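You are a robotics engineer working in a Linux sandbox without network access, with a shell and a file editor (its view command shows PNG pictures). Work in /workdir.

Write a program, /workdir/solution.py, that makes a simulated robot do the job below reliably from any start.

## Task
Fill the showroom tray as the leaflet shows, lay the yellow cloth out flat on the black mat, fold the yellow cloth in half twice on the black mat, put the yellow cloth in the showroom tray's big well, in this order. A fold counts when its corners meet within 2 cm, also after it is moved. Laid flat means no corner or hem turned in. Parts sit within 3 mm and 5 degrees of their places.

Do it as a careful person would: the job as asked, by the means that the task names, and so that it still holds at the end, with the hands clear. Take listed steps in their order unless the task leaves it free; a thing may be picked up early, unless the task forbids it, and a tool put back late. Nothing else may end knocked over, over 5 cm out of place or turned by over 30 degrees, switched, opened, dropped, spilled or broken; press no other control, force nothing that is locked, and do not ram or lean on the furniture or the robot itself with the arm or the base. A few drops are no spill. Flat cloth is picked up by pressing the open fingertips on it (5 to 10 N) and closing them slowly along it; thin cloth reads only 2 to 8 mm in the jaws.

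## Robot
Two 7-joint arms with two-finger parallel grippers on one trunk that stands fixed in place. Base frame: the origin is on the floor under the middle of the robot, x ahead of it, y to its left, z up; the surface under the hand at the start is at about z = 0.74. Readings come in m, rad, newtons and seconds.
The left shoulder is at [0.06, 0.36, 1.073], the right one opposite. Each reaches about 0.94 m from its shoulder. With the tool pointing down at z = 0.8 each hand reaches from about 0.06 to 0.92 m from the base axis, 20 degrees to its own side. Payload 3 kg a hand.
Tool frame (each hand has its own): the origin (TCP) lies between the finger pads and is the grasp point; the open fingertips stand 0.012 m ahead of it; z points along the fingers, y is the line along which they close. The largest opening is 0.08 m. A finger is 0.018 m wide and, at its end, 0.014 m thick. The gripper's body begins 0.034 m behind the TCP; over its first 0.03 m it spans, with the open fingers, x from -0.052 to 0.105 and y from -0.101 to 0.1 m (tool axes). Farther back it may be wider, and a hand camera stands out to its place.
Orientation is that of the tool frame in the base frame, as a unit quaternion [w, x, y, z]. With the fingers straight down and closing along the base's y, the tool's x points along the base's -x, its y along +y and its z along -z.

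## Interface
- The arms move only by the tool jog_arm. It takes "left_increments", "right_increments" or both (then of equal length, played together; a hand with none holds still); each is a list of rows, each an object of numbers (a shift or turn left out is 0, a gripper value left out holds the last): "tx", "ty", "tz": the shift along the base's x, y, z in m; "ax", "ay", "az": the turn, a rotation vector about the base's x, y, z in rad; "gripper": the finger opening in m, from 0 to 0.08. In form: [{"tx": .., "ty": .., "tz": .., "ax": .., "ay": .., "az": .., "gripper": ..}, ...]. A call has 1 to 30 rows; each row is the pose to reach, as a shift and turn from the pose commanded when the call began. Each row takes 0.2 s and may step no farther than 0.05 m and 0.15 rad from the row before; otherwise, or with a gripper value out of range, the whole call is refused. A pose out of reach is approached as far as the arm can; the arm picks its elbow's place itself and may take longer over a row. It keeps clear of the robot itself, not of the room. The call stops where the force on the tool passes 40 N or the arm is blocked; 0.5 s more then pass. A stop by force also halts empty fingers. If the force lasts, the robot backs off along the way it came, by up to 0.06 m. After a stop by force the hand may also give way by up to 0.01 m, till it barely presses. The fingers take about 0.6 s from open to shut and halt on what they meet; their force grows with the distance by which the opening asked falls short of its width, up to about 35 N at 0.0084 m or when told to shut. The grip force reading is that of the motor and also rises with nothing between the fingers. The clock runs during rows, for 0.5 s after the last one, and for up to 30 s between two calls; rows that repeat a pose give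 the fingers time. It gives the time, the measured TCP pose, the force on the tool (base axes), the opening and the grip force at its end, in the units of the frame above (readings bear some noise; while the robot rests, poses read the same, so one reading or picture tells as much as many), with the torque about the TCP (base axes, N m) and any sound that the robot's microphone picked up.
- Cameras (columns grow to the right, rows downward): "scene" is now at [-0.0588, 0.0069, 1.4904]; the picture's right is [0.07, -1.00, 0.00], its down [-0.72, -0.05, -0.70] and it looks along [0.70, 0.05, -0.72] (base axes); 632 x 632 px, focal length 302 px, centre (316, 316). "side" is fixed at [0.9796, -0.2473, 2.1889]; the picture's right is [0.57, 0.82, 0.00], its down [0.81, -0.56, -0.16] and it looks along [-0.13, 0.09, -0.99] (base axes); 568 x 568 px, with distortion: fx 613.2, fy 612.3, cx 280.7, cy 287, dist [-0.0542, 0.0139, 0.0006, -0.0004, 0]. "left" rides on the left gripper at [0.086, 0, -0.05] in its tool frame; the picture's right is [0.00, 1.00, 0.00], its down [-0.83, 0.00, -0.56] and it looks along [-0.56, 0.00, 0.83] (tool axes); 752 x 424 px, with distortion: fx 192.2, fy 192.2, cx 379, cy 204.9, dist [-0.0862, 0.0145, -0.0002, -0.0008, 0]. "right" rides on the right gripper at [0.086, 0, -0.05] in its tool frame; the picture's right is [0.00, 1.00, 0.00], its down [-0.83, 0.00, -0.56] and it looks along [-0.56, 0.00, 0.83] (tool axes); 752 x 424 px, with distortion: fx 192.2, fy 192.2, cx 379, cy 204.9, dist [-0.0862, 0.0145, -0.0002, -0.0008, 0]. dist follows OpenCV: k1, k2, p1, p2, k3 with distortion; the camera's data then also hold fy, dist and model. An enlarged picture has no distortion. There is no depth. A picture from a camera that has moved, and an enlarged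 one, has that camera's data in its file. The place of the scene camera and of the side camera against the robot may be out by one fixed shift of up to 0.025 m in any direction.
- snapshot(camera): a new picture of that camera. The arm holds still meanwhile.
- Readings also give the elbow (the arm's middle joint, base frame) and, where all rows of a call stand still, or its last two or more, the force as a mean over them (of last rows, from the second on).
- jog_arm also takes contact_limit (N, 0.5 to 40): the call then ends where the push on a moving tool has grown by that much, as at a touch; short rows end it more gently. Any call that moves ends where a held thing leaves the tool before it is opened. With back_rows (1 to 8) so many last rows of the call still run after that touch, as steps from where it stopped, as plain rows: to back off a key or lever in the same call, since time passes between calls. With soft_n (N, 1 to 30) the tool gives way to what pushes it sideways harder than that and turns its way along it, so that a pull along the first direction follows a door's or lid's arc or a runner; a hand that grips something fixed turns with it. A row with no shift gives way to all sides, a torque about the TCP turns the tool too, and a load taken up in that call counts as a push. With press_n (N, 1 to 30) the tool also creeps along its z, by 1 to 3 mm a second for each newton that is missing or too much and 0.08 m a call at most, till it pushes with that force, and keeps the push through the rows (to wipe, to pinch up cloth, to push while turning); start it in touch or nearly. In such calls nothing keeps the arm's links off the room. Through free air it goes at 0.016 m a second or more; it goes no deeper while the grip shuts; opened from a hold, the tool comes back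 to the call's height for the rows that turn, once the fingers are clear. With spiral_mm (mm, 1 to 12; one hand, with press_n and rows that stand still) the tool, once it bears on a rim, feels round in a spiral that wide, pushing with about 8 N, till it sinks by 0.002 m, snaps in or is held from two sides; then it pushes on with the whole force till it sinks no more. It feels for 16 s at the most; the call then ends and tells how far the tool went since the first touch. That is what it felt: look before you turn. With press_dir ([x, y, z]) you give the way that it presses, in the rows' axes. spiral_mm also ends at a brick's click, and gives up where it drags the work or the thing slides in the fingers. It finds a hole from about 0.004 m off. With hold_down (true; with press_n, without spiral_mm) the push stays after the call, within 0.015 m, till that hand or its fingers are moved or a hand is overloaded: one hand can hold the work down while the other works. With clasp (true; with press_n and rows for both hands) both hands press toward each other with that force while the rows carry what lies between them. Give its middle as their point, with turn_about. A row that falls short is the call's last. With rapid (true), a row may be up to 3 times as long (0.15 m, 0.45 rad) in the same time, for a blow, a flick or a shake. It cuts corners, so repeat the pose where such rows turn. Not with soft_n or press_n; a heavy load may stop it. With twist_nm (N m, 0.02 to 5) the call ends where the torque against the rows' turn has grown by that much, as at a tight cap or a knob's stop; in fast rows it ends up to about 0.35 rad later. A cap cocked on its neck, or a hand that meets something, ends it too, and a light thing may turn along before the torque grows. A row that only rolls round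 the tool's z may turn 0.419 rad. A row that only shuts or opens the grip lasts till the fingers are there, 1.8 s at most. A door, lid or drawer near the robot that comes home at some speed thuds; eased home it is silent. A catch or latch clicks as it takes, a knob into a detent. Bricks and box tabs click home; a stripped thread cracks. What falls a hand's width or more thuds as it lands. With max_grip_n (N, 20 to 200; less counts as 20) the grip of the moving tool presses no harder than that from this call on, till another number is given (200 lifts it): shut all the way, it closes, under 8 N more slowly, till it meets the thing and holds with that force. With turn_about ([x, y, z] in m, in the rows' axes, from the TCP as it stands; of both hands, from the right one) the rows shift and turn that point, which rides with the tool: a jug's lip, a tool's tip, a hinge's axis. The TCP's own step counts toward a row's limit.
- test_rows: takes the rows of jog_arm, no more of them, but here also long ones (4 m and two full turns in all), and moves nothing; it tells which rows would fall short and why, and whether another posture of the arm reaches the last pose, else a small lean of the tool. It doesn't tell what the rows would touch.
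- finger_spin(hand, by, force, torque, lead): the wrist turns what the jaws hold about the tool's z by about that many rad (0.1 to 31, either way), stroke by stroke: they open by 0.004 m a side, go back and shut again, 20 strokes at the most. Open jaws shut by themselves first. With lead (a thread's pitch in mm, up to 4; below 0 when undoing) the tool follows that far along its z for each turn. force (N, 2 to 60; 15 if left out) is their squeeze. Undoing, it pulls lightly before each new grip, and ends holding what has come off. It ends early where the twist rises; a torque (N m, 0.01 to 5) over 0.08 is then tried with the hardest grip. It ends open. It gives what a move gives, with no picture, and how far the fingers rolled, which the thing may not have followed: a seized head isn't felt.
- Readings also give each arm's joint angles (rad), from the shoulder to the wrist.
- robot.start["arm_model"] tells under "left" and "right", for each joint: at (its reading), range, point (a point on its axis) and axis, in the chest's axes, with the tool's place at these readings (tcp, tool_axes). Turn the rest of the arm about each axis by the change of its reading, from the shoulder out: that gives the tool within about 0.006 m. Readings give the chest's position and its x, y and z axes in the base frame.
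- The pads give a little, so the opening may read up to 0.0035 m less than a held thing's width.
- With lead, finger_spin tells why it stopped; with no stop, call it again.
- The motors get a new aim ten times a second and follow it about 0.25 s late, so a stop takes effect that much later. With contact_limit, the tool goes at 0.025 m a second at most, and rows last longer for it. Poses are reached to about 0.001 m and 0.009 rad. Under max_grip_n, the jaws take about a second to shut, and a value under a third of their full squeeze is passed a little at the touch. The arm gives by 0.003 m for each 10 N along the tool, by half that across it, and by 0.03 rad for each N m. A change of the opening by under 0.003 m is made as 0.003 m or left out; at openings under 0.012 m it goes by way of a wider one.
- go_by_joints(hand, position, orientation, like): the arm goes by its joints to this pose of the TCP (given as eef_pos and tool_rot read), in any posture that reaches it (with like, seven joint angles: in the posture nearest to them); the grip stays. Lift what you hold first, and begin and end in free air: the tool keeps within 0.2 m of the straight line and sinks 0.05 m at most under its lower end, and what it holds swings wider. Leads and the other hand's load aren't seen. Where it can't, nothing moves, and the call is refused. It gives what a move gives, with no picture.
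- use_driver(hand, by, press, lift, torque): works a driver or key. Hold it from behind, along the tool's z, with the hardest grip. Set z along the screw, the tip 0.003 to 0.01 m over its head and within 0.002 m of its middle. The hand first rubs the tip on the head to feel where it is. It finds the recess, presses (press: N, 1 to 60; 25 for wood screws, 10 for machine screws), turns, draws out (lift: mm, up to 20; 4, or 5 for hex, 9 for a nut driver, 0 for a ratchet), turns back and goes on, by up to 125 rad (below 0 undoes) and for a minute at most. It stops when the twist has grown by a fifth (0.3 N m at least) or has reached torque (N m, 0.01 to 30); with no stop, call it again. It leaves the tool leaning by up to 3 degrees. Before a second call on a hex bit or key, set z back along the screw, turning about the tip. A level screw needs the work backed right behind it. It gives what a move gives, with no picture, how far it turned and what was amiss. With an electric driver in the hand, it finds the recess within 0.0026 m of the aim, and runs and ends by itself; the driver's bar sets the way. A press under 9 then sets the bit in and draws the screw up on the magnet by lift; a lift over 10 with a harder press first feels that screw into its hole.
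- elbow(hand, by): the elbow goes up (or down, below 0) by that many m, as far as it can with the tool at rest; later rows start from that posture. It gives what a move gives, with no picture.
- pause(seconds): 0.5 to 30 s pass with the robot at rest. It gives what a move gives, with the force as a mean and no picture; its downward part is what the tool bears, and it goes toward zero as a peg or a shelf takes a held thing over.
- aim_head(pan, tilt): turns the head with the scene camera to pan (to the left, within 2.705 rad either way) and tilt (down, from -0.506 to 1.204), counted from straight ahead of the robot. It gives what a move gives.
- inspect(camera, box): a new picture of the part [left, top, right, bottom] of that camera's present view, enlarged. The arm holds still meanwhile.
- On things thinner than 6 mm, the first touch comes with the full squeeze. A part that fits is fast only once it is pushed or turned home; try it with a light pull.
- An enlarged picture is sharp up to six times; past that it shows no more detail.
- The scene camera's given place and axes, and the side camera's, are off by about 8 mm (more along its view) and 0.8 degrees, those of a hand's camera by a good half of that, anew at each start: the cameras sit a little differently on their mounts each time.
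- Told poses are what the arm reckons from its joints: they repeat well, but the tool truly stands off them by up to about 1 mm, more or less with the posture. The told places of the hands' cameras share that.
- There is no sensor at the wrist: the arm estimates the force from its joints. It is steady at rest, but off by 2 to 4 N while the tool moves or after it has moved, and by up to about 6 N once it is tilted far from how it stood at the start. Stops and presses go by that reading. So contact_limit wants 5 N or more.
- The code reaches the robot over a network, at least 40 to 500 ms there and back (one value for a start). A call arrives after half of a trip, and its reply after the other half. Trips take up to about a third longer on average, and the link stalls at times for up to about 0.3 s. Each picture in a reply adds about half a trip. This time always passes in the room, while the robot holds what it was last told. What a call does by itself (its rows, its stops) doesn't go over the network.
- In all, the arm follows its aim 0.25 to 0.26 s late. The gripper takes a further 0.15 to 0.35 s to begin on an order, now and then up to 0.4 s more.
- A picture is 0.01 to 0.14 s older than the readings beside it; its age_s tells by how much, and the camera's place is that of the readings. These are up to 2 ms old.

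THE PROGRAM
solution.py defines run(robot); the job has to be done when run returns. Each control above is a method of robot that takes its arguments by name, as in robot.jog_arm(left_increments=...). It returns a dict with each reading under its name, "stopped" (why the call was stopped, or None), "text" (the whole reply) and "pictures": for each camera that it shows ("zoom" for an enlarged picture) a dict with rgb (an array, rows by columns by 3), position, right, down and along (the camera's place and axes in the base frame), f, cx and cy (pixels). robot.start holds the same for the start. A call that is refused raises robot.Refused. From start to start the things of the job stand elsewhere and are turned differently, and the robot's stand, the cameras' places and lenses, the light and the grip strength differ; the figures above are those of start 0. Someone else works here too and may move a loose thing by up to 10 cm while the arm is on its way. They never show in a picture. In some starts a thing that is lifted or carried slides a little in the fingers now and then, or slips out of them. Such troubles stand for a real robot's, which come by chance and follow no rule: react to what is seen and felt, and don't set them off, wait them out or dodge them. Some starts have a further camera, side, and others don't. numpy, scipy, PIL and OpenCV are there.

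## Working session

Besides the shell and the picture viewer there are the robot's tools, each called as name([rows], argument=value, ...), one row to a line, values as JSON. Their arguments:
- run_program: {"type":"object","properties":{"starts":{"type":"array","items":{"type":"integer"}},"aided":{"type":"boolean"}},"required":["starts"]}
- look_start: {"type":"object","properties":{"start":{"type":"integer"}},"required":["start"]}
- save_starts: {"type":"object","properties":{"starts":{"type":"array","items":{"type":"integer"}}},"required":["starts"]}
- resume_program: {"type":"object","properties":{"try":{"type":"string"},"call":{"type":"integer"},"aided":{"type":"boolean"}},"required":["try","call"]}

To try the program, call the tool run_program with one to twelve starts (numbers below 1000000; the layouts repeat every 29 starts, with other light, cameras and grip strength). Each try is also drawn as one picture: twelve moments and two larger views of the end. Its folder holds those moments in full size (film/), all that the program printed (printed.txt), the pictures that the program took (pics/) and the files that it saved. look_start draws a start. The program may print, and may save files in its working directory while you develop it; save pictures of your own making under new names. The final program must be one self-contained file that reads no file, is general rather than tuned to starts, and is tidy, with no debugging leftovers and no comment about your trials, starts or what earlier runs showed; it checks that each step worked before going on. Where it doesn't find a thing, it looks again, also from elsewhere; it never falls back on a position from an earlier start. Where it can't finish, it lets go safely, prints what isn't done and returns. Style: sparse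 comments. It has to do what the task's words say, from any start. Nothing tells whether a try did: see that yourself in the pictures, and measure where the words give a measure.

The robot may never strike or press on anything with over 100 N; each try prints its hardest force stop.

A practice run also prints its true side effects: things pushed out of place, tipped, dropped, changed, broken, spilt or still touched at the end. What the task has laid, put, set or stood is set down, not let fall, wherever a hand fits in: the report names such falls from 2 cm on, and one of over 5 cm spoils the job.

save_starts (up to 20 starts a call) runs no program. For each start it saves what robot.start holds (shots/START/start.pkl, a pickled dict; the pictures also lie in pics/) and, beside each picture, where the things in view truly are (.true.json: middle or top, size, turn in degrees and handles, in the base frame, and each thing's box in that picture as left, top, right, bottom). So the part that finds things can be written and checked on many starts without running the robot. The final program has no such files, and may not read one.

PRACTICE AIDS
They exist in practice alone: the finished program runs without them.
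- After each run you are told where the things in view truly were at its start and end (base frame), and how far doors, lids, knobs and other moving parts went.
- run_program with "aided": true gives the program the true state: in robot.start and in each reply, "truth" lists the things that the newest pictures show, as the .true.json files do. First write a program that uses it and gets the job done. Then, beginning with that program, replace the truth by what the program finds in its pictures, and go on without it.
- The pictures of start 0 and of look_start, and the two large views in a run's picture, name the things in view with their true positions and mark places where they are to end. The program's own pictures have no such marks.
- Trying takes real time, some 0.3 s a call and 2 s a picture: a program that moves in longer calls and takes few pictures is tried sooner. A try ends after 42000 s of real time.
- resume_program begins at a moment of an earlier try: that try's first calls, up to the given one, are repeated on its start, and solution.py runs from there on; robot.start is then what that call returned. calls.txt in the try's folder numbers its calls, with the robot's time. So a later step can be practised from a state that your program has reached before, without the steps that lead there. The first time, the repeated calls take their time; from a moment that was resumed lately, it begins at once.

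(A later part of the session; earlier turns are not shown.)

```bash
cd /workdir && wc -l src/*.py && cat src/e_cloth.py
```

```text
   330 src/a_core.py
   464 src/b_see.py
   315 src/c_room.py
   504 src/d_tray.py
   644 src/e_cloth.py
    41 src/f_main.py
  2298 total


# ---------------------------------------------------------------- seeing the cloth

SIDE, CELL, FRINGE = 0.27, 0.001, 0.002
AHEAD, LEFT = np.eye(2)
Tip = collections.namedtuple('Tip', 'pos inward merit index')


class Outline:
    """The rim of the yellow area that a view shows at this height, anticlockwise in steps of a millimetre.

    Its corners are the outermost points near right, far right, far left and near left.
    """

    def __init__(self, view, z, middle):
        grid = mesh(middle - 0.33, middle + 0.33, CELL)
        pixels = view.project(np.dstack([grid, np.full(grid.shape[:2], z)]))
        shown = view.sees(pixels, 1) & (sample(hand_mask(view), pixels) == 0)
        mask = ((sample(tint(view, 'yellow'), pixels) > 0.5) & shown).astype(np.uint8)
        mask = cv2.morphologyEx(mask, cv2.MORPH_CLOSE, np.ones((3, 3), np.uint8))
        rims = cv2.findContours(mask, cv2.RETR_EXTERNAL, cv2.CHAIN_APPROX_NONE)[0]
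        rim = max(rims, key=cv2.contourArea, default=np.zeros((1, 1, 2), np.int32))
        self.z, self.area = z, cv2.contourArea(rim) * CELL ** 2
        self.found = self.area > 0.004
        if not self.found:
            return
        self.middle = grid[cv2.drawContours(0 * mask, [rim], 0, 1, cv2.FILLED) > 0].mean(0)
        self.whole = ndimage.binary_erosion(shown, iterations=3)[rim[:, 0, 1], rim[:, 0, 0]].mean() > 0.98
        loop = grid[rim[:, 0, 1], rim[:, 0, 0]][np.arange(-1, len(rim))]
        run = np.r_[0, np.cumsum(np.linalg.norm(np.diff(ndimage.gaussian_filter1d(loop, 1, axis=0), axis=0), axis=1))]
        self.points = np.stack([np.interp(np.arange(0, run[-1], CELL), run, loop[:, k]) for k in range(2)], -1)
        self.tips = [self.tip(view, k) for k in self.bends()]
        axis = along(wrap(math.radians(cv2.minAreaRect((self.points / CELL).astype(np.float32))[2]), QUARTER))
        self.corners = np.array([self.points[np.argmax(self.points @ (ahead * axis + left * perp(axis)))]
                                 for ahead, left in ((-1, -1), (1, -1), (1, 1), (-1, 1))])
        hems = np.roll(self.corners, -1, axis=0) - self.corners
        depth = np.min([(self.points - a) @ perp(unit(hem)) for a, hem in zip(self.corners, hems)], axis=0)
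        self.sides, self.dent, self.bulge = np.linalg.norm(hems, axis=1), depth.max(), -depth.min()
        self.diagonals = np.linalg.norm(self.corners[:2] - self.corners[2:], axis=1)
        self.across = unit(hems[1] - hems[3])
        self.ahead = -perp(self.across)

    def stretch(self, first, last):
        return self.points[np.arange(first, last + 1) % len(self.points)]

    def bends(self):
        back, ahead = (np.roll(self.points, n, axis=0) - self.points for n in (14, -14))
        turn = np.arctan2(ahead[:, 0] * back[:, 1] - ahead[:, 1] * back[:, 0], -(ahead * back).sum(1))
        return np.flatnonzero((turn > 0.5) & (turn == ndimage.maximum_filter1d(turn, 25, mode='wrap')))

    def tip(self, view, k):
        """A bend of the rim, with a merit that tells how much it looks like one of the cloth's own corners."""
        sides, rough = [], 0.0
        for points in (self.stretch(k + 3, k + 28), self.stretch(k - 28, k - 3)):
            _, spread, axes = np.linalg.svd(points - points.mean(0))
            sides.append(axes[0] * np.sign(axes[0] @ (points.mean(0) - self.points[k])))
            rough += spread[1] / 5
        blunt = math.acos(np.clip(sides[0] @ sides[1], -1, 1)) - QUARTER
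        patch = self.points[k] + lattice(*[np.linspace(0.006, 0.036, 11)] * 2) @ np.array(sides)
        light = sample(cv2.blur(view.rgb[..., 0], (3, 3)), view.project(np.c_[patch, np.full(len(patch), self.z)]))
        shade = light.std() / max(light.mean(), 1)
        merit = math.exp(-(blunt / (0.5 if blunt > 0 else 1.0)) ** 2 - (rough / 0.004) ** 2 - (shade / 0.12) ** 2)
        return Tip(self.points[k], unit(sides[0] + sides[1]), merit, k)

    def edge_point(self, direction, start=None):
        """Where a line from the middle leaves the cloth in this direction."""
        offsets = self.points - (self.middle if start is None else start)
        return self.points[np.argmax(offsets @ direction - 30 * np.abs(offsets @ perp(direction)))] - FRINGE * direction

    def foothold(self, direction):
        """A spot far out in this direction, and an opening, at which both fingertips stand well on the cloth."""
        rim = self.points.astype(np.float32)
        for opening, ahead in itertools.product((0.07, 0.04, 0.01), np.arange(0.2, -0.01, -0.005)):
            spot, aside = self.middle + ahead * direction, (opening / 2 + 0.007) * perp(direction)
            if all(cv2.pointPolygonTest(rim, tuple(map(float, tip)), True) > 0.02 for tip in (spot - aside, spot + aside)):
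                break
        return spot, opening


def front_edge(view, mat, table):
    """How far ahead the table begins: at the first big change of colour on this side of the mat."""
    grid = mesh(mat.pos[:2] - [MAT.half[0] + 0.15, 0.15], mat.pos[:2] + [-MAT.half[0] - 0.012, 0.15], 0.002)[::-1]
    pixels = view.project(np.dstack([grid, np.full(grid.shape[:2], table)]))
    colours = sample(view.rgb, pixels).astype(float)
    clear = view.sees(pixels, 1) & (sample(hand_mask(view), pixels) == 0) & (sample(tint(view, 'yellow'), pixels) < 0.1)
    clear &= clear[:5].all(0)
    change = np.linalg.norm(colours - np.median(colours[:5], axis=0), axis=-1)
    steps = np.flatnonzero((((change > 35) & clear).sum(1) > 0.6 * clear.sum(1)) & (clear.sum(1) > 15))
    return [grid[step, 0, 0] for step in steps[:1]]


# ---------------------------------------------------------------- handling the cloth

SPLAY = 0.28  # by which hands that work side by side lean apart
LEVEL = np.array([0, -1.5, 0])  # the tilt that points the fingers ahead
CLAMP = np.array([-QUARTER, -SPLAY, 0])  # the right hand's angles before that tilt
WAY_IN = (0.035, 0.07, 0.16, 0), (0.045, 0.07, 0.14, 0.5), (0.045, 0.06, 0.11, 1), (0.045, 0.015, 0.001, 1), (0, 0, 0.001, 1)
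PACKET_OVER = 0.042  # how far the packet's corners hang over the table's edge to be clamped


class Hands:
    """Moves with cloth in the fingers. A grip is the fingertips' offset from the held middle, and the hand's angles."""

    def __init__(self, room):
        self.room, self.rig = room, room.rig
        self.surface, self.push = room.mat.pos[2], 0
        self.bench = np.array([room.mat.pos[0] - 0.05, max(0.03, room.tray.pos[1] + 0.27)])

    def toe(self, arm, spot, yaw, pitches):
        """The pose with the fingertips' lowest edge on this spot, at the first of these pitches in reach."""
        for pitch in pitches:
            toe = tool_rot([yaw, pitch, 0]) @ [-0.009 * np.sign(pitch), 0, TIP]
            pose = arm.unwrap(np.r_[at(spot, self.surface + 0.001) - toe, yaw, pitch, 0])
            if min(arm.slack([pose, raised(pose, 0.05)])) > 0.008:
                return pose
        return None

    def held(self, grips, middle, rise, tilt=0 * UP):
        """Poses for these grips; a hand leans toward its shoulder as far as it must to get there."""
        poses = {}
        for arm, (offset, angles) in grips.items():
            point, axis = at(middle + offset, self.surface + rise), at(perp(along(arm.azimuth(middle + offset))), 0)
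            for lean in np.arange(0, 0.31 + min(3 * rise, 0.4), 0.05):
                rot = rot_vec(-lean * axis) @ rot_vec(tilt) @ tool_rot(angles)
                poses[arm] = np.r_[point - TIP * rot[:, 2], tool_angles(rot, angles[0])]
                if arm.slack(poses[arm]) > 0.015:
                    break
        return poses

    def fits(self, poses):
        return all(pose is not None and arm.slack(pose) > 0.005 and
                   min(self.room.gaps(arm, raised(pose, 0.004), 0.04, self.room.parts).values()) > 0
                   for arm, pose in poses.items())

    def grips(self, arms):
        """The held middle and the grips, as the hands stand."""
        tips = {arm: (arm.pos + TIP * arm.rot[:, 2])[:2] for arm in arms}
        middle = np.mean(list(tips.values()), axis=0)
        return middle, {arm: (tips[arm] - middle, arm.angles.copy()) for arm in arms}

    @staticmethod
    def turned(grips, by):
        return {arm: (rot_z(by)[:2, :2] @ offset, angles + [by, 0, 0]) for arm, (offset, angles) in grips.items()}

    def rise(self, arms, by=0.1):
        return self.rig.go({arm: [raised(arm.pose, min(by, 0.02)), raised(arm.pose, by)] for arm in arms}, speed=0.1)

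    def withdraw(self):
        """Bring both hands up and well apart."""
        rig = self.rig
        low = [arm for arm in rig.arms if arm.pos[2] < self.surface + 0.1]
        if low:
            self.rise(low)
        line = (rig.left.pos - rig.right.pos)[:2]
        if line[1] < 0.3:
            rig.go({arm: [moved(arm.pose, arm.side * (0.02 * unit(line) + aside * LEFT), aside / 5) for aside in (0, 0.12)]
                    for arm in rig.arms})

    def approach(self, poses, opening):
        """Bring the open hands over these poses; tell whether they got there."""
        room, rig = self.room, self.rig
        self.withdraw()
        for arm in rig.arms:
            if arm not in poses:
                room.park(arm)
        for arm, pose in poses.items():
            if not room.travel(arm, moved(pose, arm.side * 0.12 * LEFT * (len(poses) - 1), 0.13), opening):
                return False
        return rig.go({arm: [raised(pose, 0.06)] for arm, pose in poses.items()}, opening=opening)

    def land(self, poses, force):
        """Press the fingertips down with this force, over and above what the arms read in free air."""
        if not self.rig.go({arm: [raised(pose, 0.006)] for arm, pose in poses.items()}, speed=0.07):
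            return False
        self.push = force + float(np.clip(max(arm.read('ft_force')[2] for arm in poses), 0, 5))
        for _ in range(3):
            self.press(poses, [next(iter(poses)).opening] * 5)
            note('landed', self.push, poses)
            if min(arm.read('ft_force')[2] for arm in poses) > self.push - 2.5:
                break
        return not self.rig.last['stopped']

    def jaws(self, arms, openings, **options):
        for arm in arms:
            arm.opening = float(openings[-1])
        return self.rig.jog({arm: [{'gripper': float(w)} for w in openings] for arm in arms}, max_grip_n=200, **options)

    def press(self, arms, openings):
        return self.jaws(arms, openings, press_n=self.push, press_dir=[0, 0, -1])

    def rub(self, arm, *shifts):
        """Move the landed fingertips slowly along, pressing."""
        return arm.go(*[moved(arm.pose, shift) for shift in shifts], speed=0.025, press_n=self.push, press_dir=[0, 0, -1])

    def shut(self, arms):
        """Close the landed fingers slowly, and lift them clear."""
        if self.press(arms, np.r_[np.arange(next(iter(arms)).opening, 0, -0.005)[1:], 0, 0, 0])['stopped']:
            self.press(arms, [0] * 4)
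        self.rise(arms, 0.012)
        note('pinched', *[arm.width for arm in arms])

    def pinch(self, poses, toward=None):
        """Gather the top layer between the fingertips; a hand that misses tries again, a little toward that point."""
        empty, opening = poses, 0.04
        if not self.approach(poses, opening):
            return False
        for force in (5.5, 7.5, 9):
            if not self.land(empty, force):
                break
            self.shut(empty)
            empty = {arm: pose if toward is None else moved(pose, 0.012 * unit(toward - pose[:2]))
                     for arm, pose in empty.items() if not self.holds(arm)}
            if not empty:
                return True
            for arm in empty:
                arm.grip(opening)
        self.let_go(poses)
        return False

    @staticmethod
    def holds(arm):
        return 0.0008 < arm.width < 0.02

    def let_go(self, arms):
        self.jaws(arms, np.maximum((0.012, 0.02, 0.025, 0.025, 0.025), max(arm.opening for arm in arms)))
        self.rise(arms, 0.05)
        self.rig.go({arm: [raised(arm.pose, 0.05)] for arm in arms}, speed=0.05, opening=0.08)

    def carry(self, grips, *place, **options):
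        """Take the held cloth to this middle, rise and tilt; if that fails, put it down."""
        poses = self.held(grips, *place)
        for _ in range(3):
            self.rig.go({arm: [pose] for arm, pose in poses.items()}, **options)
            if not all(map(self.holds, grips)):
                break
            if 'contact_limit' in options or all(norm(arm.pos - pose[:3]) < 0.015 for arm, pose in poses.items()):
                return True
            if not any(arm.lost for arm in grips):
                break
        note('carry failed', self.rig.last['stopped'], *[arm.width for arm in grips])
        self.put_down(list(grips))
        return False

    def put_down(self, arms):
        """Feel the way down to the free part of the table with whatever is still held, and let go."""
        if any(map(self.holds, arms)):
            middle = self.grips(arms)[0]
            shift, drop = np.maximum(self.bench - middle, (-1, 0)), self.surface + 0.05 - min(arm.pos[2] for arm in arms)
            lift = (0.25 + drop) * (self.room.off_tray(middle) < 0.05)
            for step in (at(0 * shift, lift), at(shift + 0.04 * AHEAD, 0), at(-0.12 * AHEAD, drop - lift)):
                self.rig.go({arm: [arm.pose + np.r_[step, 0, 0, 0]] for arm in arms}, speed=0.05, contact_limit=12)
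        self.let_go(arms)

    def lay(self, grips, end, way, length, tilt):
        """Lay the hanging cloth out behind the hands, which go that way to the end."""
        tilt = tilt * at(perp(way), 0)
        return self.carry(grips, end - (length + 0.04) * way, length + 0.01, tilt, speed=0.15) and \
            self.carry(grips, end - 0.04 * way, 0.022, tilt / 2, speed=0.11) and self.carry(grips, end, 0.009, speed=0.06)

    def follow(self, grips, origin, way, *path):
        """Carry the cloth through these steps: distance that way from the origin, rise, and tilt of the hands."""
        return all(self.carry(grips, origin + ahead * way, rise, tilt * at(perp(way), 0), speed=0.08) for ahead, rise, tilt in path)

    def clamp(self, spot):
        """Take all layers that overhang the table's edge here between the level fingers of the right hand."""
        arm = self.rig.right
        way_in = [self.held({arm: (-np.array(short), CLAMP)}, spot, rise, tilt * LEVEL)[arm] for *short, rise, tilt in WAY_IN]
        if arm.go(*way_in[:-1], speed=0.12, opening=0.08) and arm.go(way_in[-1], speed=0.04, contact_limit=12):
            note('open', self)
            self.jaws([arm], np.r_[np.arange(0.07, 0, -0.005), 0, 0, 0])
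            note('open', self)
            if self.holds(arm):
                return True
        arm.grip(0.08)
        arm.go(*[pose for pose in way_in[-2::-1] if pose[2] > arm.pos[2] - 0.02], speed=0.12)
< truncated lines 285-398 >
...e in np.r_[0, np.arange(0.04, norm(toward) + 0.04, 0.03)]]
            shift = next((shift for shift in shifts if self.stance(spots + 0.7 * shift)), None)
            if shift is not None:
                options.append((merit - 0.5 * (1 + self.moves) ** 2 * shift.any(), spots, way, shift))
        return max(options, key=lambda option: option[0], default=None)

    def spread(self, cloth):
        """Take two tips, pull the cloth taut between them and lay it out."""
        rig, arms, choice = self.rig, self.rig.arms, self.choose(cloth)
        if choice is None or len(self.areas) > 1 and max(self.areas[-2:] + [cloth.area]) < 0.5 * SIDE ** 2:
            return self.fetch(cloth)
        merit, spots, way, shift = choice
        note('pair', round(merit, 2), *spots, way, shift)
        if shift.any():
            return self.move(cloth, shift)
        if not self.pinch(self.stance(spots), toward=cloth.middle):
            return self.missed.extend(spots)
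        middle, grips = self.grips(arms)

        def apart(width, spacing):
            return {arm: (arm.side * spacing / 2 * LEFT, np.array([arm.side * QUARTER, -0.3 * (width < 0.19), 0]))
                    for arm in arms}

        width = 2 * norm(grips[rig.left][0]) - 0.003
        self.areas.append(cloth.area)
        self.where, self.rucks, self.missed, self.moves = self.bench, [], [], 0
        if not (self.carry(grips, middle, 0.12, speed=0.15) and self.carry(apart(width, width), self.bench, 0.3) and
                self.carry(apart(width, 0.36), self.bench, 0.3, speed=0.025, contact_limit=5)):
            return None
        width = 2 * norm(self.grips(arms)[1][rig.left][0]) - 0.008
        length, area = self.hanging(self.bench, 0.3)
        note('taut', round(width, 3), round(length, 3), round(area / SIDE ** 2, 2))
        grips = apart(width, width)
        # Held by a whole hem, it is let go over the table's edge, where the pinched rucks fall open.
        self.over_edge = not self.over_edge and way < 0 and 0.2 < width < SIDE and area > 0.68 * SIDE ** 2 and length > 0.19
        if self.over_edge:
            end, way, tilt = np.array([self.room.front - 0.03, self.home[1]]), -AHEAD, 0.6
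        else:
            ends = [np.array([self.room.front + ahead, self.bench[1] + max(0, width / 2 - 0.13)]) for ahead in np.arange(0.3, 0.23, -0.01)]
            end, way, tilt = next((end for end in ends if self.fits(self.held(grips, end, 0.009))), ends[-1]), AHEAD, 0
            self.rucks = [end + offset for offset, _ in grips.values()]
        self.where = end - 0.11 * way
        if self.lay(grips, end, way, np.clip(length, 0.21, 0.25), tilt):
            self.let_go(arms)
        return None

    def smooth(self, cloth):
        """Stroke a curled corner out while the other hand holds the cloth down."""
        curled = np.argmin(np.linalg.norm(cloth.corners - cloth.middle, axis=1))
        way = unit(cloth.middle - cloth.corners[curled - 2])
        order = 1 if way[1] < 0 else -1
        holder, hand = self.rig.arms[::order]
        spots, strokes = cloth.middle + np.outer((-0.01, 0.125), way)[::order], np.outer((0, 0.075), way)[::order]
        poses = self.stance(spots, strokes)
        if poses is None:
            aside = next((aside for aside in (0.06, 0.1, 0.14) if self.stance(spots - 0.7 * aside * LEFT, strokes)), None)
            return self.move(cloth, -aside * LEFT) if aside and cloth.middle[1] - aside > self.bench[1] else self.spread(cloth)
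        self.over_edge = False
        if self.approach(poses, 0) and self.land({holder: poses[holder]}, 11):
            self.rig.jog({holder: [{'tx': 0.0}] * 2}, press_n=self.push, press_dir=[0, 0, -1], hold_down=True)
            if self.land({hand: poses[hand]}, 3):
                self.rub(hand, strokes.sum(0))
        for arm in (hand, holder):
            self.rise([arm], 0.04)
        return None

    def move(self, cloth, shift):
        """Draw the whole cloth along by its leading side."""
        self.moves += 1
        if self.moves < 6 and self.slide(*cloth.foothold(unit(shift)), shift):
            self.where, self.rucks = cloth.middle + shift, [ruck + shift for ruck in self.rucks]
        else:
            self.fetch(cloth)

    def fetch(self, cloth):
        """Lift the cloth by one tip, so that its folds fall open, and lay it out where both hands get at it."""
        tips = [(tip.merit, tip.pos + 0.026 * tip.inward) for tip in cloth.tips] + [(0, cloth.middle)]
        tips.sort(key=lambda tip: sum(norm(tip[1] - other) < 0.03 for other in self.missed) - tip[0])
        arms = self.rig.arms[::1 if cloth.middle[1] > self.bench[1] - 0.08 else -1]
        for (_, spot), arm, turn in itertools.product(tips, arms, (0, 0.8, 1.6, 2.4)):
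            square = heading(spot - cloth.middle) + turn
            pose = self.toe(arm, spot, square, (0, 0.3, 0.6))
            if pose is not None:
                pose[2] += self.room.floor(spot) - self.room.table
            if self.fits({arm: pose}):
                break
        else:
            raise Trouble('the cloth is out of reach')
        note('fetch', arm.name, spot)
        if not self.pinch({arm: pose}, toward=cloth.middle):
            return self.missed.append(spot)
        middle, grips = self.grips([arm])
        end = np.array([self.room.front + 0.13, self.bench[1] + 0.185 + 0.035 * arm.side])
        upright = {arm: (0 * end, arm.angles * [1, 0, 0])}
        upright[arm][1][0] = arm.azimuth(end) + arm.side * np.clip(arm.side * (arm.angles[0] - arm.azimuth(middle)), 1, 4)
        self.where, self.rucks, self.missed, self.areas, self.moves = end - 0.18 * LEFT, [end], [], [], 0
        if self.carry(grips, middle, 0.2, speed=0.12) and self.carry(grips, end - 0.37 * LEFT, 0.38, speed=0.15) and \
                self.lay(upright, end, LEFT, 0.33, 0):
            self.let_go([arm])
        return None

    # -- folding

    def fold_once(self, cloth):
        """Lift the flat cloth by the middles of its side hems, and lay it down doubled."""
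        across, poses = cloth.across, {}
        for arm, middle in zip(self.rig.arms, (cloth.corners[2:].mean(0), cloth.corners[:2].mean(0))):
            spot = cloth.edge_point(arm.side * across, middle) - arm.side * 0.008 * across
            spot += perp(across) * ((middle - spot) @ perp(across))
            poses[arm] = self.toe(arm, spot, heading(arm.side * across), (0, -0.15, -0.3, -0.35))
        if not self.fits(poses):
            return self.move(cloth, self.home - 0.025 * AHEAD - cloth.middle)
        if not self.pinch(poses):
            return None
        middle, grips = self.grips(poses)
        square, brink = self.turned(grips, QUARTER - heading(across)), self.room.front - 0.035 - self.home[0]
        self.where = self.home
        self.over_edge = self.laid = self.folded = self.moves = False
        # Drawn up over the table's edge, the two layers lie down without a tuck.
        if self.carry(grips, middle, 0.145, speed=0.12) and \
                self.follow(square, self.home, AHEAD, (brink, 0.145, 0), (brink, 0.05, 0.15), (-0.04, 0.022, 0.3), (0, 0.009, 0.3)):
            self.rig.pause(1.5)
            self.take_end(square)
        return None

    def take_end(self, grips):
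        """Lay the strip with its left corners over the table's edge, and bring the right hand round to those."""
        room, (left, right), way = self.room, self.rig.arms, along(QUARTER / 2)
        corner = np.array([room.front - 0.032, max(0.08, room.tray.pos[1] + 0.395)])
        end = corner + 0.122 * way - SIDE / 2 * perp(way)
        for share in np.linspace(0, 1, 4):
            slant = self.turned(grips, share * heading(way))
            slant[left] = slant[left][0] * (1 - 0.04 * share), np.array([QUARTER, -SPLAY, 0])
            if not self.carry(slant, (1 - share) * (self.home - 0.07 * AHEAD) + share * (end - 0.25 * way), 0.14, speed=0.1):
                return
        self.where = end - SIDE / 4 * way
        if not self.follow(slant, end, way, (-0.13, 0.095, 0.1), (-0.035, 0.03, 0.15), (0, 0.011, 0.1)):
            return
        self.let_go([right])
        over = self.held({right: (0 * way, CLAMP)}, corner - [0, 0.065], 0.16)[right]
        right.go(level(right.pose, over[2]), over)
        for _ in range(2):
            strip = Outline(right.camera.zoom(cube(at(corner + 0.05 * AHEAD, self.surface), [0.07, 0.1, 0])), self.surface, corner)
            if not strip.found:
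                break
            a, b = (strip.edge_point(side * LEFT, np.array([room.front + 0.004, corner[1]])) for side in (1, -1))
            corner = (a + b) / 2 + perp(a - b) / 2 + 0.004 * LEFT
            note('corner', LAST[0], corner, corner)
            if self.clamp(np.array([room.front - 0.006, corner[1]])):
                middle, grips = self.hoist([left, right], 0.26)
                return grips and self.fold_again(grips, corner - middle, -perp(way))
        self.let_go([left])

    def lying_corner(self, arm, near, outward):
        """The corner of the cloth on the mat that lies farthest out this way, as this hand sees it."""
        grid = mesh(near - 0.05, near + 0.05, CELL)
        points = np.dstack([grid, np.full(grid.shape[:2], self.surface + 0.002)])
        view = arm.camera.zoom(points)
        cloth = grid[ndimage.binary_opening(sample(tint(view, 'yellow'), view.project(points)) > 0.5)]
        out = cloth @ outward
        corner = cloth[out > out.max() - 0.006].mean(0) + 0.004 * outward if len(cloth) else near
        note('corner', view, near, corner)
        return corner

    def fold_again(self, grips, corner, length):
        """Draw the hanging strip's free end over the table's edge onto the mat, and bring the held end down onto it.

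        The held corner's offset and the strip's lengthwise direction are those at which it was taken.
        """
        way, start = along(-0.33), np.maximum(self.room.mat.pos[:2] - MAT.half[:2] + [0.035, 0.14], 0.14)
        self.where = start + 0.07 * way
        if not self.follow(self.turned(grips, heading(way) - heading(length)), start, way, (-0.135, 0.26, 0), (-0.135, 0.035, 0),
                           (0.08, 0.035, 0), (0.175, 0.12, 0), (0.115, 0.117, 0)):
            return
        left, right = (self.lying_corner(arm, start + 0.025 * way + arm.side * SIDE / 4 * perp(way), unit(arm.side * perp(way) - way)) for arm in grips)
        way = unit(way - 2 * perp(unit(left - right)))
        turn = heading(way) - heading(length)
        note('turn', heading(way), corner)
        if self.follow(self.turned(grips, turn), right - rot_z(turn)[:2, :2] @ (corner + 0.003 * LEFT), way, (0.025, 0.045, -0.1), (0.006, 0.016, -0.15)):
            self.unclamp(grips, -along(turn))
            self.folds = 2

    def shove(self, cloth, by):
        """Push the packet by its last fold, to bring it this much nearer to the table's edge."""
        arm, way = self.rig.left, unit(cloth.ahead + AHEAD)
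        poses = {arm: self.toe(arm, cloth.edge_point(way) + 0.02 * way, heading(cloth.ahead) + math.pi, (0, -0.15, -0.3))}
        if self.fits(poses) and self.approach(poses, 0.06) and self.land(poses, 4):
            start = raised(arm.pose, 0.0015)
            arm.go(start, moved(start, -(by / way[0] + 0.018) * way), speed=0.03)
            note('shoved', self)
            arm.go(raised(arm.pose, 0.004), moved(arm.pose, 0.015 * way, 0.008), speed=0.03)
            self.where = cloth.middle - by * way

    def stow(self, cloth):
        """Take the packet by its four corners where they overhang, and lay it out in the big well."""
        room, arm, way = self.room, self.rig.right, along(self.room.tray.yaw + QUARTER / 2)
        spot = np.array([min(room.front - 0.006, cloth.points[:, 0].min() + 0.036), cloth.middle[1]])
        spot[1] = np.mean([cloth.edge_point(side * LEFT, spot)[1] for side in (1, -1)])
        grips = {arm: (0 * way, np.array([heading(way) - QUARTER, max(heading(cloth.middle - spot) - SPLAY, -0.2), 0]))}
        note('stow', spot, grips[arm][1])
        if self.approach(self.held({arm: (0 * way, CLAMP)}, spot - WAY_IN[0][:2], 0.1), 0.08) and self.clamp(spot) and \
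                self.hoist([arm], 0.21, min(0, 0.17 - spot[1]))[1]:
            self.where = room.tray.pos[:2]
            if self.follow(grips, self.where, way, (-0.11, 0.21, 0), (-0.11, 0.18, 0), (-0.07, 0.148, 0.1),
                           (0.027, 0.045, 0.2), (0.052, 0.02, 0.2)):
                self.unclamp([arm], way)

    # -- the whole

    @staticmethod
    def measures(cloth, depth, width, short, long, flaw):
        """Whether the cloth lies as a neat rectangle of this size, square to the robot."""
        off = cloth.sides - [depth, width, depth, width]
        return -short < off.min() and off.max() < long and cloth.dent < flaw and cloth.bulge < 0.02 and \
            (depth < SIDE or abs(heading(cloth.corners[1] - cloth.corners[0])) < 0.3)

    def flat(self, cloth):
        return self.measures(cloth, SIDE, SIDE, 0.012, 0.02, 0.008) and cloth.diagonals.min() > 0.372 and cloth.area > SIDE ** 2

    def on_mat(self, cloth):
        return self.room.off_mat(cloth.points).max() < 0.008 * bool(self.folds)

    def in_well(self, cloth):
        tray = self.room.tray
        return rim_distance((cloth.points - tray.pos[:2]) @ tray.rot[:2, :2], (0.087, 0.089), 0).max() < 0.006

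    def finish(self):
        for _ in range(100):
            cloth = self.look()
            if self.folds == 2 and self.measures(cloth, SIDE / 2, SIDE / 2, 0.025 + 0.015 * self.folded, 0.028, 0.03):
                if self.in_well(cloth):
                    return
                self.folded = self.folded or self.on_mat(cloth)
                if self.folded and self.moves < 5 and self.room.off_mat(cloth.middle) < 0.03:
                    overhang = self.room.front - cloth.corners[:, 0].min()
                    self.moves += 1
                    if overhang > PACKET_OVER - 0.013:
                        self.stow(cloth)
                    else:
                        self.shove(cloth, PACKET_OVER - overhang)
                    continue
            self.folds, self.laid = 0, self.flat(cloth) and (self.laid or self.on_mat(cloth))
            if self.room.off_tray(cloth.points).min() < 0:
                self.fetch(cloth)
            elif cloth.points[:, 0].min() < self.room.front + 0.004:
                self.move(cloth, max(0.06, self.home[0] + SIDE / 2 - cloth.edge_point(AHEAD)[0]) * AHEAD)
            elif self.over_edge and cloth.area > 0.95 * SIDE ** 2 and cloth.diagonals.min() < 0.372:
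                self.smooth(cloth)
            elif not self.flat(cloth):
                self.spread(cloth)
            elif not self.laid:
                self.move(cloth, self.room.mat.pos[:2] - MAT.half[:2] + 0.012 - cloth.points.min(0))
            else:
                self.fold_once(cloth)
        raise Trouble('the cloth would not come right')
```

```bash
cd /workdir && cat dev/mk.sh dev/m_cloth.py dev/u.py dev/k2.py dev/res.py src/f_main.py; ls dev
```

```text
#!/bin/bash
cd /workdir; cat src/*.py dev/dbg.py dev/hooks.py dev/bases_data.py dev/res.py $(for j in $@; do echo dev/$j.py; done) > solution.py; python3 -m py_compile solution.py; date

def gaps4():
    c = SPY[0].own(); return np.round([norm(c[i] - c[j]) * 1000 for i, j in ((0, 1), (1, 2), (2, 3), (3, 0), (0, 2), (1, 3))]).astype(int)
_note = note
def note(tag, *a):
    if tag == 'look':
        o, F = a; c = SPY[0].cloth
        print('%.0f' % SPY[0].t, 'LOOK f%d' % F.folds, '%.0f%%' % (o.area / 0.000729), 'at', np.round(o.middle * 1000).astype(int), 'sides', np.round(o.sides * 1000).astype(int), 'diag', np.round(np.linalg.norm(o.corners[:2] - o.corners[2:], axis=1) * 1000).astype(int), 'dent %.0f bulge %.0f' % (o.dent * 1000, o.bulge * 1000), '| open', c['lies_open'], 'gaps', gaps4(), 'top', c['top_z'], *([np.round(SPY[0].own() * 1000).astype(int).tolist()] if F.folds else []))
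        top('%d' % SPY[0].t, o); STUCK.append(SPY[0].t)
        if len(STUCK) > 3 and STUCK[-1] == STUCK[-3]: raise Trouble('stuck')
        if len(STUCK) >= LIMIT[0]: raise Trouble('limit')
    elif tag == 'hanging':
        SHOTS.append(a[0].rgb[..., ::-1].copy()); sheet()
    elif tag == 'corner':
        v, near, c = a; im = v.rgb[..., ::-1].copy(); cv2.circle(im, tuple(int(x) for x in v.project(at(c, 0.744))), 6, (0, 0, 255), 2)
        SHOTS.append(im); sheet(); print('    corner', np.round(c * 1000), 'expected', np.round(near * 1000), np.round(SPY[0].own() * 1000).astype(int).tolist())
    elif tag == 'under':
        SHOTS.append(a[0].rgb[:, 164:588, ::-1].copy()); sheet(); print('    under %.2f' % a[1], gaps4())
    elif tag in ('shoved', 'open'):
        if 'trace' in globals(): trace(tag, a[0], a[0].rig.left.camera if tag == 'shoved' else a[0].rig.right.camera)
    elif tag == 'landed':
        LAND.append('%.0f:' % a[0] + ','.join('%.1f/%.1f' % (arm.read('ft_force')[2], 1000 * (arm.pos[2] - p[2])) for arm, p in a[1].items()))
    elif tag == 'pinched':
        print('    pinched', *a, '|', *LAND); LAND.clear()
    else: _note(tag, *a)
def wrapped(name):
    plain = getattr(Folder, name)
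    def f(self, *a, **k):
        print('%.0f' % SPY[0].t, ' >', name, *[np.round(x, 3) for x in a if isinstance(x, np.ndarray)]); r = plain(self, *a, **k)
        if STOP and name == STOP[0]: self.look(); raise Trouble('stop')
        return r
    setattr(Folder, name, f)
LAND = []; LIMIT = [32]; STOP = []; STUCK = []
for _n in ('spread', 'smooth', 'move', 'fetch', 'fold_once', 'fold_again', 'shove', 'stow'): wrapped(_n)

def trace(tag, F, cam=None):
    arm = F.rig.right
    v = cam.snap() if cam else F.rig.head.zoom(cube(at(F.grips([a for a in F.rig.arms if a.opening < 0.05] or [arm])[0], 0.81), [0.08, 0.12, 0.09]))
    im = v.rgb[..., ::-1].copy()
    if cam: im = im[100:, 214:538].copy()
    cv2.putText(im, '%s %.0f' % (tag, SPY[0].t), (5, 30), 0, 1.0, (0, 0, 255), 2); SHOTS.append(im); sheet()
    print('%.0f' % SPY[0].t, '  ', tag, np.round(SPY[0].own() * 1000).astype(int).tolist(), 'max', gaps4().max(), [a.width for a in F.rig.arms])
_carry = Folder.carry
def _carry2(self, grips, *a, **k):
    r = _carry(self, grips, *a, **k); SPY[0].t > 930 and a[1] < 0.135 and trace('c', self, self.rig.right.camera); return r
Folder.carry = _carry2
def _no(self, *a): raise Trouble('undone')
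Folder.spread = Folder.fetch = Folder.move = _no
def job(robot):
    room = resumed(robot, 125); F = Folder(room); F.where = F.home; LIMIT[0] = 7
    F.finish(); return 'done'
def run(robot): guarded(robot, job)

def job(robot):
    rig = Rig(robot); room = Room(rig); fill_tray(room)
    print('%.0f' % SPY[0].t, 'TRAY FILLED')
    pickle.dump(dict(start={k: robot.start[k] for k in ('arm_model', 'chest position')}, cams={c.name: (c.mount.tolist(), c.gain.tolist()) for c in (rig.head, rig.left.camera, rig.right.camera)},
                     well=room.tray.pos.tolist(), leaflet=[v.tolist() for v in room.leaflet]), open('base.pkl', 'wb'))
    F = Folder(room)
    try: F.finish()
    finally: print('front', room.front, 'mat', room.mat.pos)
    clear_hands(room); return 'done'
def run(robot): guarded(robot, job)

def resumed(robot, base):
    """A Room for a resumed try, from the truth and the mounts that the base try found."""
    import os
    first = pickle.load(open('/workdir/shots/%d/start.pkl' % (base % 29), 'rb')) if False else None
    for k, v in BASES[base]['start'].items(): robot.start.setdefault(k, v)
    robot.start.setdefault('pictures', {})
    rig = Rig(robot); room = Room(rig); B = BASES[base]
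    for arm in rig.arms:
        j = arm.read('joint angles'); want = arm.azimuth(arm.pos) + arm.side * (j[6] + math.pi)
        arm.angles[0] = want + wrap(arm.angles[0] - want)
    for cam in (rig.head, rig.left.camera, rig.right.camera):
        cam.mount, cam.gain = map(np.array, B['cams'][cam.name])
    well = np.array(B['well']); room.tray = Thing(tray_kind([]), None, well); room.mat = Thing(MAT, None, well + [0.092, 0.575, -0.006])
    room.leaflet = np.array(B['leaflet'][0]), np.array(B['leaflet'][1])
    room.parts = [Thing(PACK, 'red', well, 0)]
    room.parts = [g for step in Filler(room).steps for g in step]
    for p in room.parts: p.placed = p
    return room


# ---------------------------------------------------------------- the job

def fill_tray(room):
    room.find_tray()
    room.find_leaflet()
    missing = room.survey(STOCK)
    if missing:
        raise Trouble('not all parts were found')
    room.calibrate()
    room.find_mat()
    Filler(room).fill()


def fold_cloth(room):
    Folder(room).finish()


def clear_hands(room):
    """Set down whatever is still held, and take both hands up and away."""
    for arm in room.rig.arms:
        if arm.opening == 0:
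            arm.go(level(arm.pose, room.table + TIP), speed=0.025, contact_limit=7)
            arm.grip(min(arm.width + 0.012, 0.08))
        if arm.pos[2] < room.table + 0.15:
            arm.go(level(arm.pose, room.table + 0.16), speed=0.1)
    for arm in room.rig.arms * bool(room.tray):
        room.park(arm)


def run(robot):
    room = Room(Rig(robot))
    left = ['fill the showroom tray', 'lay the cloth flat, fold it twice and put it in the big well']
    try:
        for step in (fill_tray, fold_cloth):
            step(room)
            left.pop(0)
    except (Trouble, robot.Refused) as trouble:
        print(f"Not done: {'; '.join(left)} ({trouble})")
    clear_hands(room)
addbase.py
b.sh
base.py
bases.py
bases_data.py
c1.py
c10.py
c11.py
c12.py
c13.py
c14.py
c15.py
c16.py
c17.py
c18.py
c19.py
c2.py
c20.py
c3.py
c4.py
c5.py
c6.py
c7.py
c8.py
c9.py
callat.py
cl.py
crop.py
dbg.py
e1.py
e10.py
e11.py
e2.py
e3.py
e4.py
e5.py
e6.py
e7.py
e8.py
e9.py
e_cloth_045.txt
e_cloth_048.txt
e_cloth_063.txt
e_cloth_071.txt
e_cloth_073.txt
e_cloth_079.txt
e_cloth_old.txt
ed.py
ends.py
exp.py
heaps.py
hooks.py
ik.py
k1.py
k2.py
k3.py
last.sh
m_cloth.py
m_fall.py
m_tray.py
mk.sh
mont.py
off.py
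own.py
pairs.py
q.py
q2.py
r.sh
reach.py
res.py
s.py
src_048
src_061
src_080
src_086
stag.py
summ.py
t1.py
t10.py
t11.py
t12.py
t13.py
t14.py
t15.py
t16.py
t17.py
t18.py
t19.py
t2.py
t20.py
t21.py
t22.py
t23.py
t3.py
t4.py
t5.py
t6.py
t7.py
t8.py
t9.py
truth.py
u.py
u2.py
u3.py
v1.py
vw.py
w.py
w_clamp.py
w_tow.py
x.py
y.py
z.py
```

```bash
cd /workdir && sed -n 283,400p src/e_cloth.py
```

```text
            grips[right] = grips[right][0], tool_angles(rot_vec(tilt * LEVEL) @ tool_rot(CLAMP), CLAMP[0])
            if not self.carry(grips, middle + [ahead, aside * (1 - tilt) ** 3], up, speed=0.07):
                return middle, None
        return middle, grips

    def unclamp(self, arms, way):
        """Let go so that the clamped flap falls that way."""
        self.jaws(arms, (0.012, 0.02, 0.03, 0.03, 0.03))
        self.rig.go({arm: [moved(arm.pose, ahead * way * (arm.side < 0), up) for ahead, up in ((0.015, 0.01), (0.035, 0.05))]
                     for arm in arms}, speed=0.04)
        note('open', self)

    def slide(self, spot, opening, shift):
        """Draw the cloth along under the open fingertips."""
        for pitch, arm, turn in itertools.product((0, 0.15, 0.3, 0.45, 0.6), self.rig.arms, (0, math.pi)):
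            start, end = (self.toe(arm, p, heading(shift) + turn, [pitch]) for p in (spot, spot + shift + 0.008 * unit(shift)))
            if self.fits({arm: start}) and self.fits({arm: end}) and abs(start[3] - end[3]) < 1:
                if not (self.approach({arm: start}, opening) and self.land({arm: start}, 4.5)):
                    return False
                self.rub(arm, shift + 0.008 * unit(shift), shift)
                return self.rise([arm], 0.06)
        return False


class Folder(Hands):
    def __init__(self, room):
        super().__init__(room)
        self.where, self.home = room.mat.pos[:2], room.mat.pos[:2] - [0.03, 0.033]
        self.rucks, self.missed, self.areas = [], [], []
        self.folds = self.moves = 0
        self.over_edge = self.laid = self.folded = False
        self.chance = np.random.default_rng(0)

    # -- looking

    def view_of(self, spot):
        """A picture from straight above, clear of the fingers."""
        room, rig = self.room, self.rig
        arm = rig.left if spot[1] > room.tray.pos[1] + 0.2 else rig.right
        self.withdraw()
        room.park(rig.other(arm))
        yaw = arm.azimuth(spot)
        eye = at(spot - 0.1 * along(yaw), self.surface + 0.35)
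        room.travel(arm, np.r_[eye - tool_rot([yaw, 0.6, 0]) @ LENS_PLACE, yaw, 0.6, 0], 0.08)
        return arm.camera.zoom(cube(at(spot, self.surface), [0.24, 0.24, 0]))

    def look(self):
        room = self.room
        for self.where in (self.where, room.mat.pos[:2], self.bench, room.tray.pos[:2]):
            for _ in range(3):
                view = self.view_of(self.where)
                cloth = Outline(view, room.floor(self.where) + 0.004, self.where)
                room.fronts += front_edge(view, room.mat, room.table)
                if not cloth.found:
                    break
                off, self.where = norm(cloth.middle - self.where), cloth.middle
                if cloth.whole and off < 0.1:
                    break
            if cloth.found:
                note('look', cloth, self)
                return cloth
        raise Trouble('the cloth was not found')

    def hanging(self, middle, rise):
        """The length and the area of the cloth as it hangs from the hands, seen from the head."""
        points = lattice([middle[0]], middle[1] + np.arange(-0.2, 0.2, 0.004), self.surface + np.arange(rise, 0, -0.004))
        view = self.rig.head.zoom(points)
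        mask = sample(tint(view, 'yellow'), view.project(points)).reshape(100, -1) > 0.5
        note('hanging', view)
        return 0.004 * np.sum(mask.sum(0) > 10), 0.004 ** 2 * mask.sum()

    # -- laying it flat

    def pairs(self, cloth):
        """Ways to take two tips of the cloth: (merit, spots for the left and the right hand, side that they lie on)."""
        for a, b in itertools.permutations(cloth.tips, 2):
            line, span = unit(a.pos - b.pos), norm(a.pos - b.pos)
            way = np.sign((cloth.middle - a.pos) @ perp(line))
            spots = np.array([tip.pos + 0.024 * tip.inward + 0.008 * way * perp(line) for tip in (a, b)])
            if norm(spots[0] - spots[1]) < 0.095 or abs(wrap(heading(spots[0] - spots[1]) - 1.75)) > 1.15:
                continue
            first, last = (a.index, b.index)[::-int(way)]
            between = cloth.stretch(first, last + len(cloth.points) * (last < first))
            notch = np.max((between - a.pos) @ perp(line) * way)
            spoilt = sum(norm(spot - other) < 0.035 for spot in spots for other in self.rucks + self.missed)
            hem = math.exp(-((len(between) * CELL - SIDE) / 0.035) ** 2) * (cloth.area > 0.4 * SIDE ** 2)
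            merit = a.merit + b.merit + (1 + hem) * math.sqrt(a.merit * b.merit) + min(span, SIDE) + 0.5 * hem - \
                25 * notch - 0.5 * (way > 0) - 0.4 * spoilt - 3 * (span > 0.3 and cloth.area > 0.7 * SIDE ** 2)
            yield merit + self.chance.normal(0, 0.2 * (len(self.areas) > 4)), spots, way

    def stance(self, spots, strokes=np.zeros((2, 2))):
        """Poses of both hands on these spots, back to back and with room for these strokes, if there are any."""
        line = spots[0] - spots[1]
        for skew in (0, -0.25, 0.25, -0.5, 0.5, -0.7, 0.7):
            yaw, room = heading(line) + skew, norm(line) * math.cos(skew)
            poses = {arm: self.toe(arm, spot, yaw + math.pi * (arm.side < 0), (0, -0.15, -0.3)[2 * (room < 0.19):])
                     for arm, spot in zip(self.rig.arms, spots)}
            if room > 0.094 and abs(wrap(yaw - 1.75)) < 1 and self.fits(poses) and \
                    self.fits({arm: moved(poses[arm], stroke) for arm, stroke in zip(poses, strokes) if stroke.any()}):
                return poses
        return None

    def choose(self, cloth):
        """The best pair of tips, with the shift that first brings it within reach."""
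        options = []
        for merit, spots, way in sorted(self.pairs(cloth), key=lambda pair: -pair[0])[:8]:
            toward = self.bench - spots.mean(0)
            shifts = [size * unit(toward) for size in np.r_[0, np.arange(0.04, norm(toward) + 0.04, 0.03)]]
            shift = next((shift for shift in shifts if self.stance(spots + 0.7 * shift)), None)
            if shift is not None:
                options.append((merit - 0.5 * (1 + self.moves) ** 2 * shift.any(), spots, way, shift))
        return max(options, key=lambda option: option[0], default=None)

    def spread(self, cloth):
        """Take two tips, pull the cloth taut between them and lay it out."""
        rig, arms, choice = self.rig, self.rig.arms, self.choose(cloth)
        if choice is None or len(self.areas) > 1 and max(self.areas[-2:] + [cloth.area]) < 0.5 * SIDE ** 2:
            return self.fetch(cloth)
```

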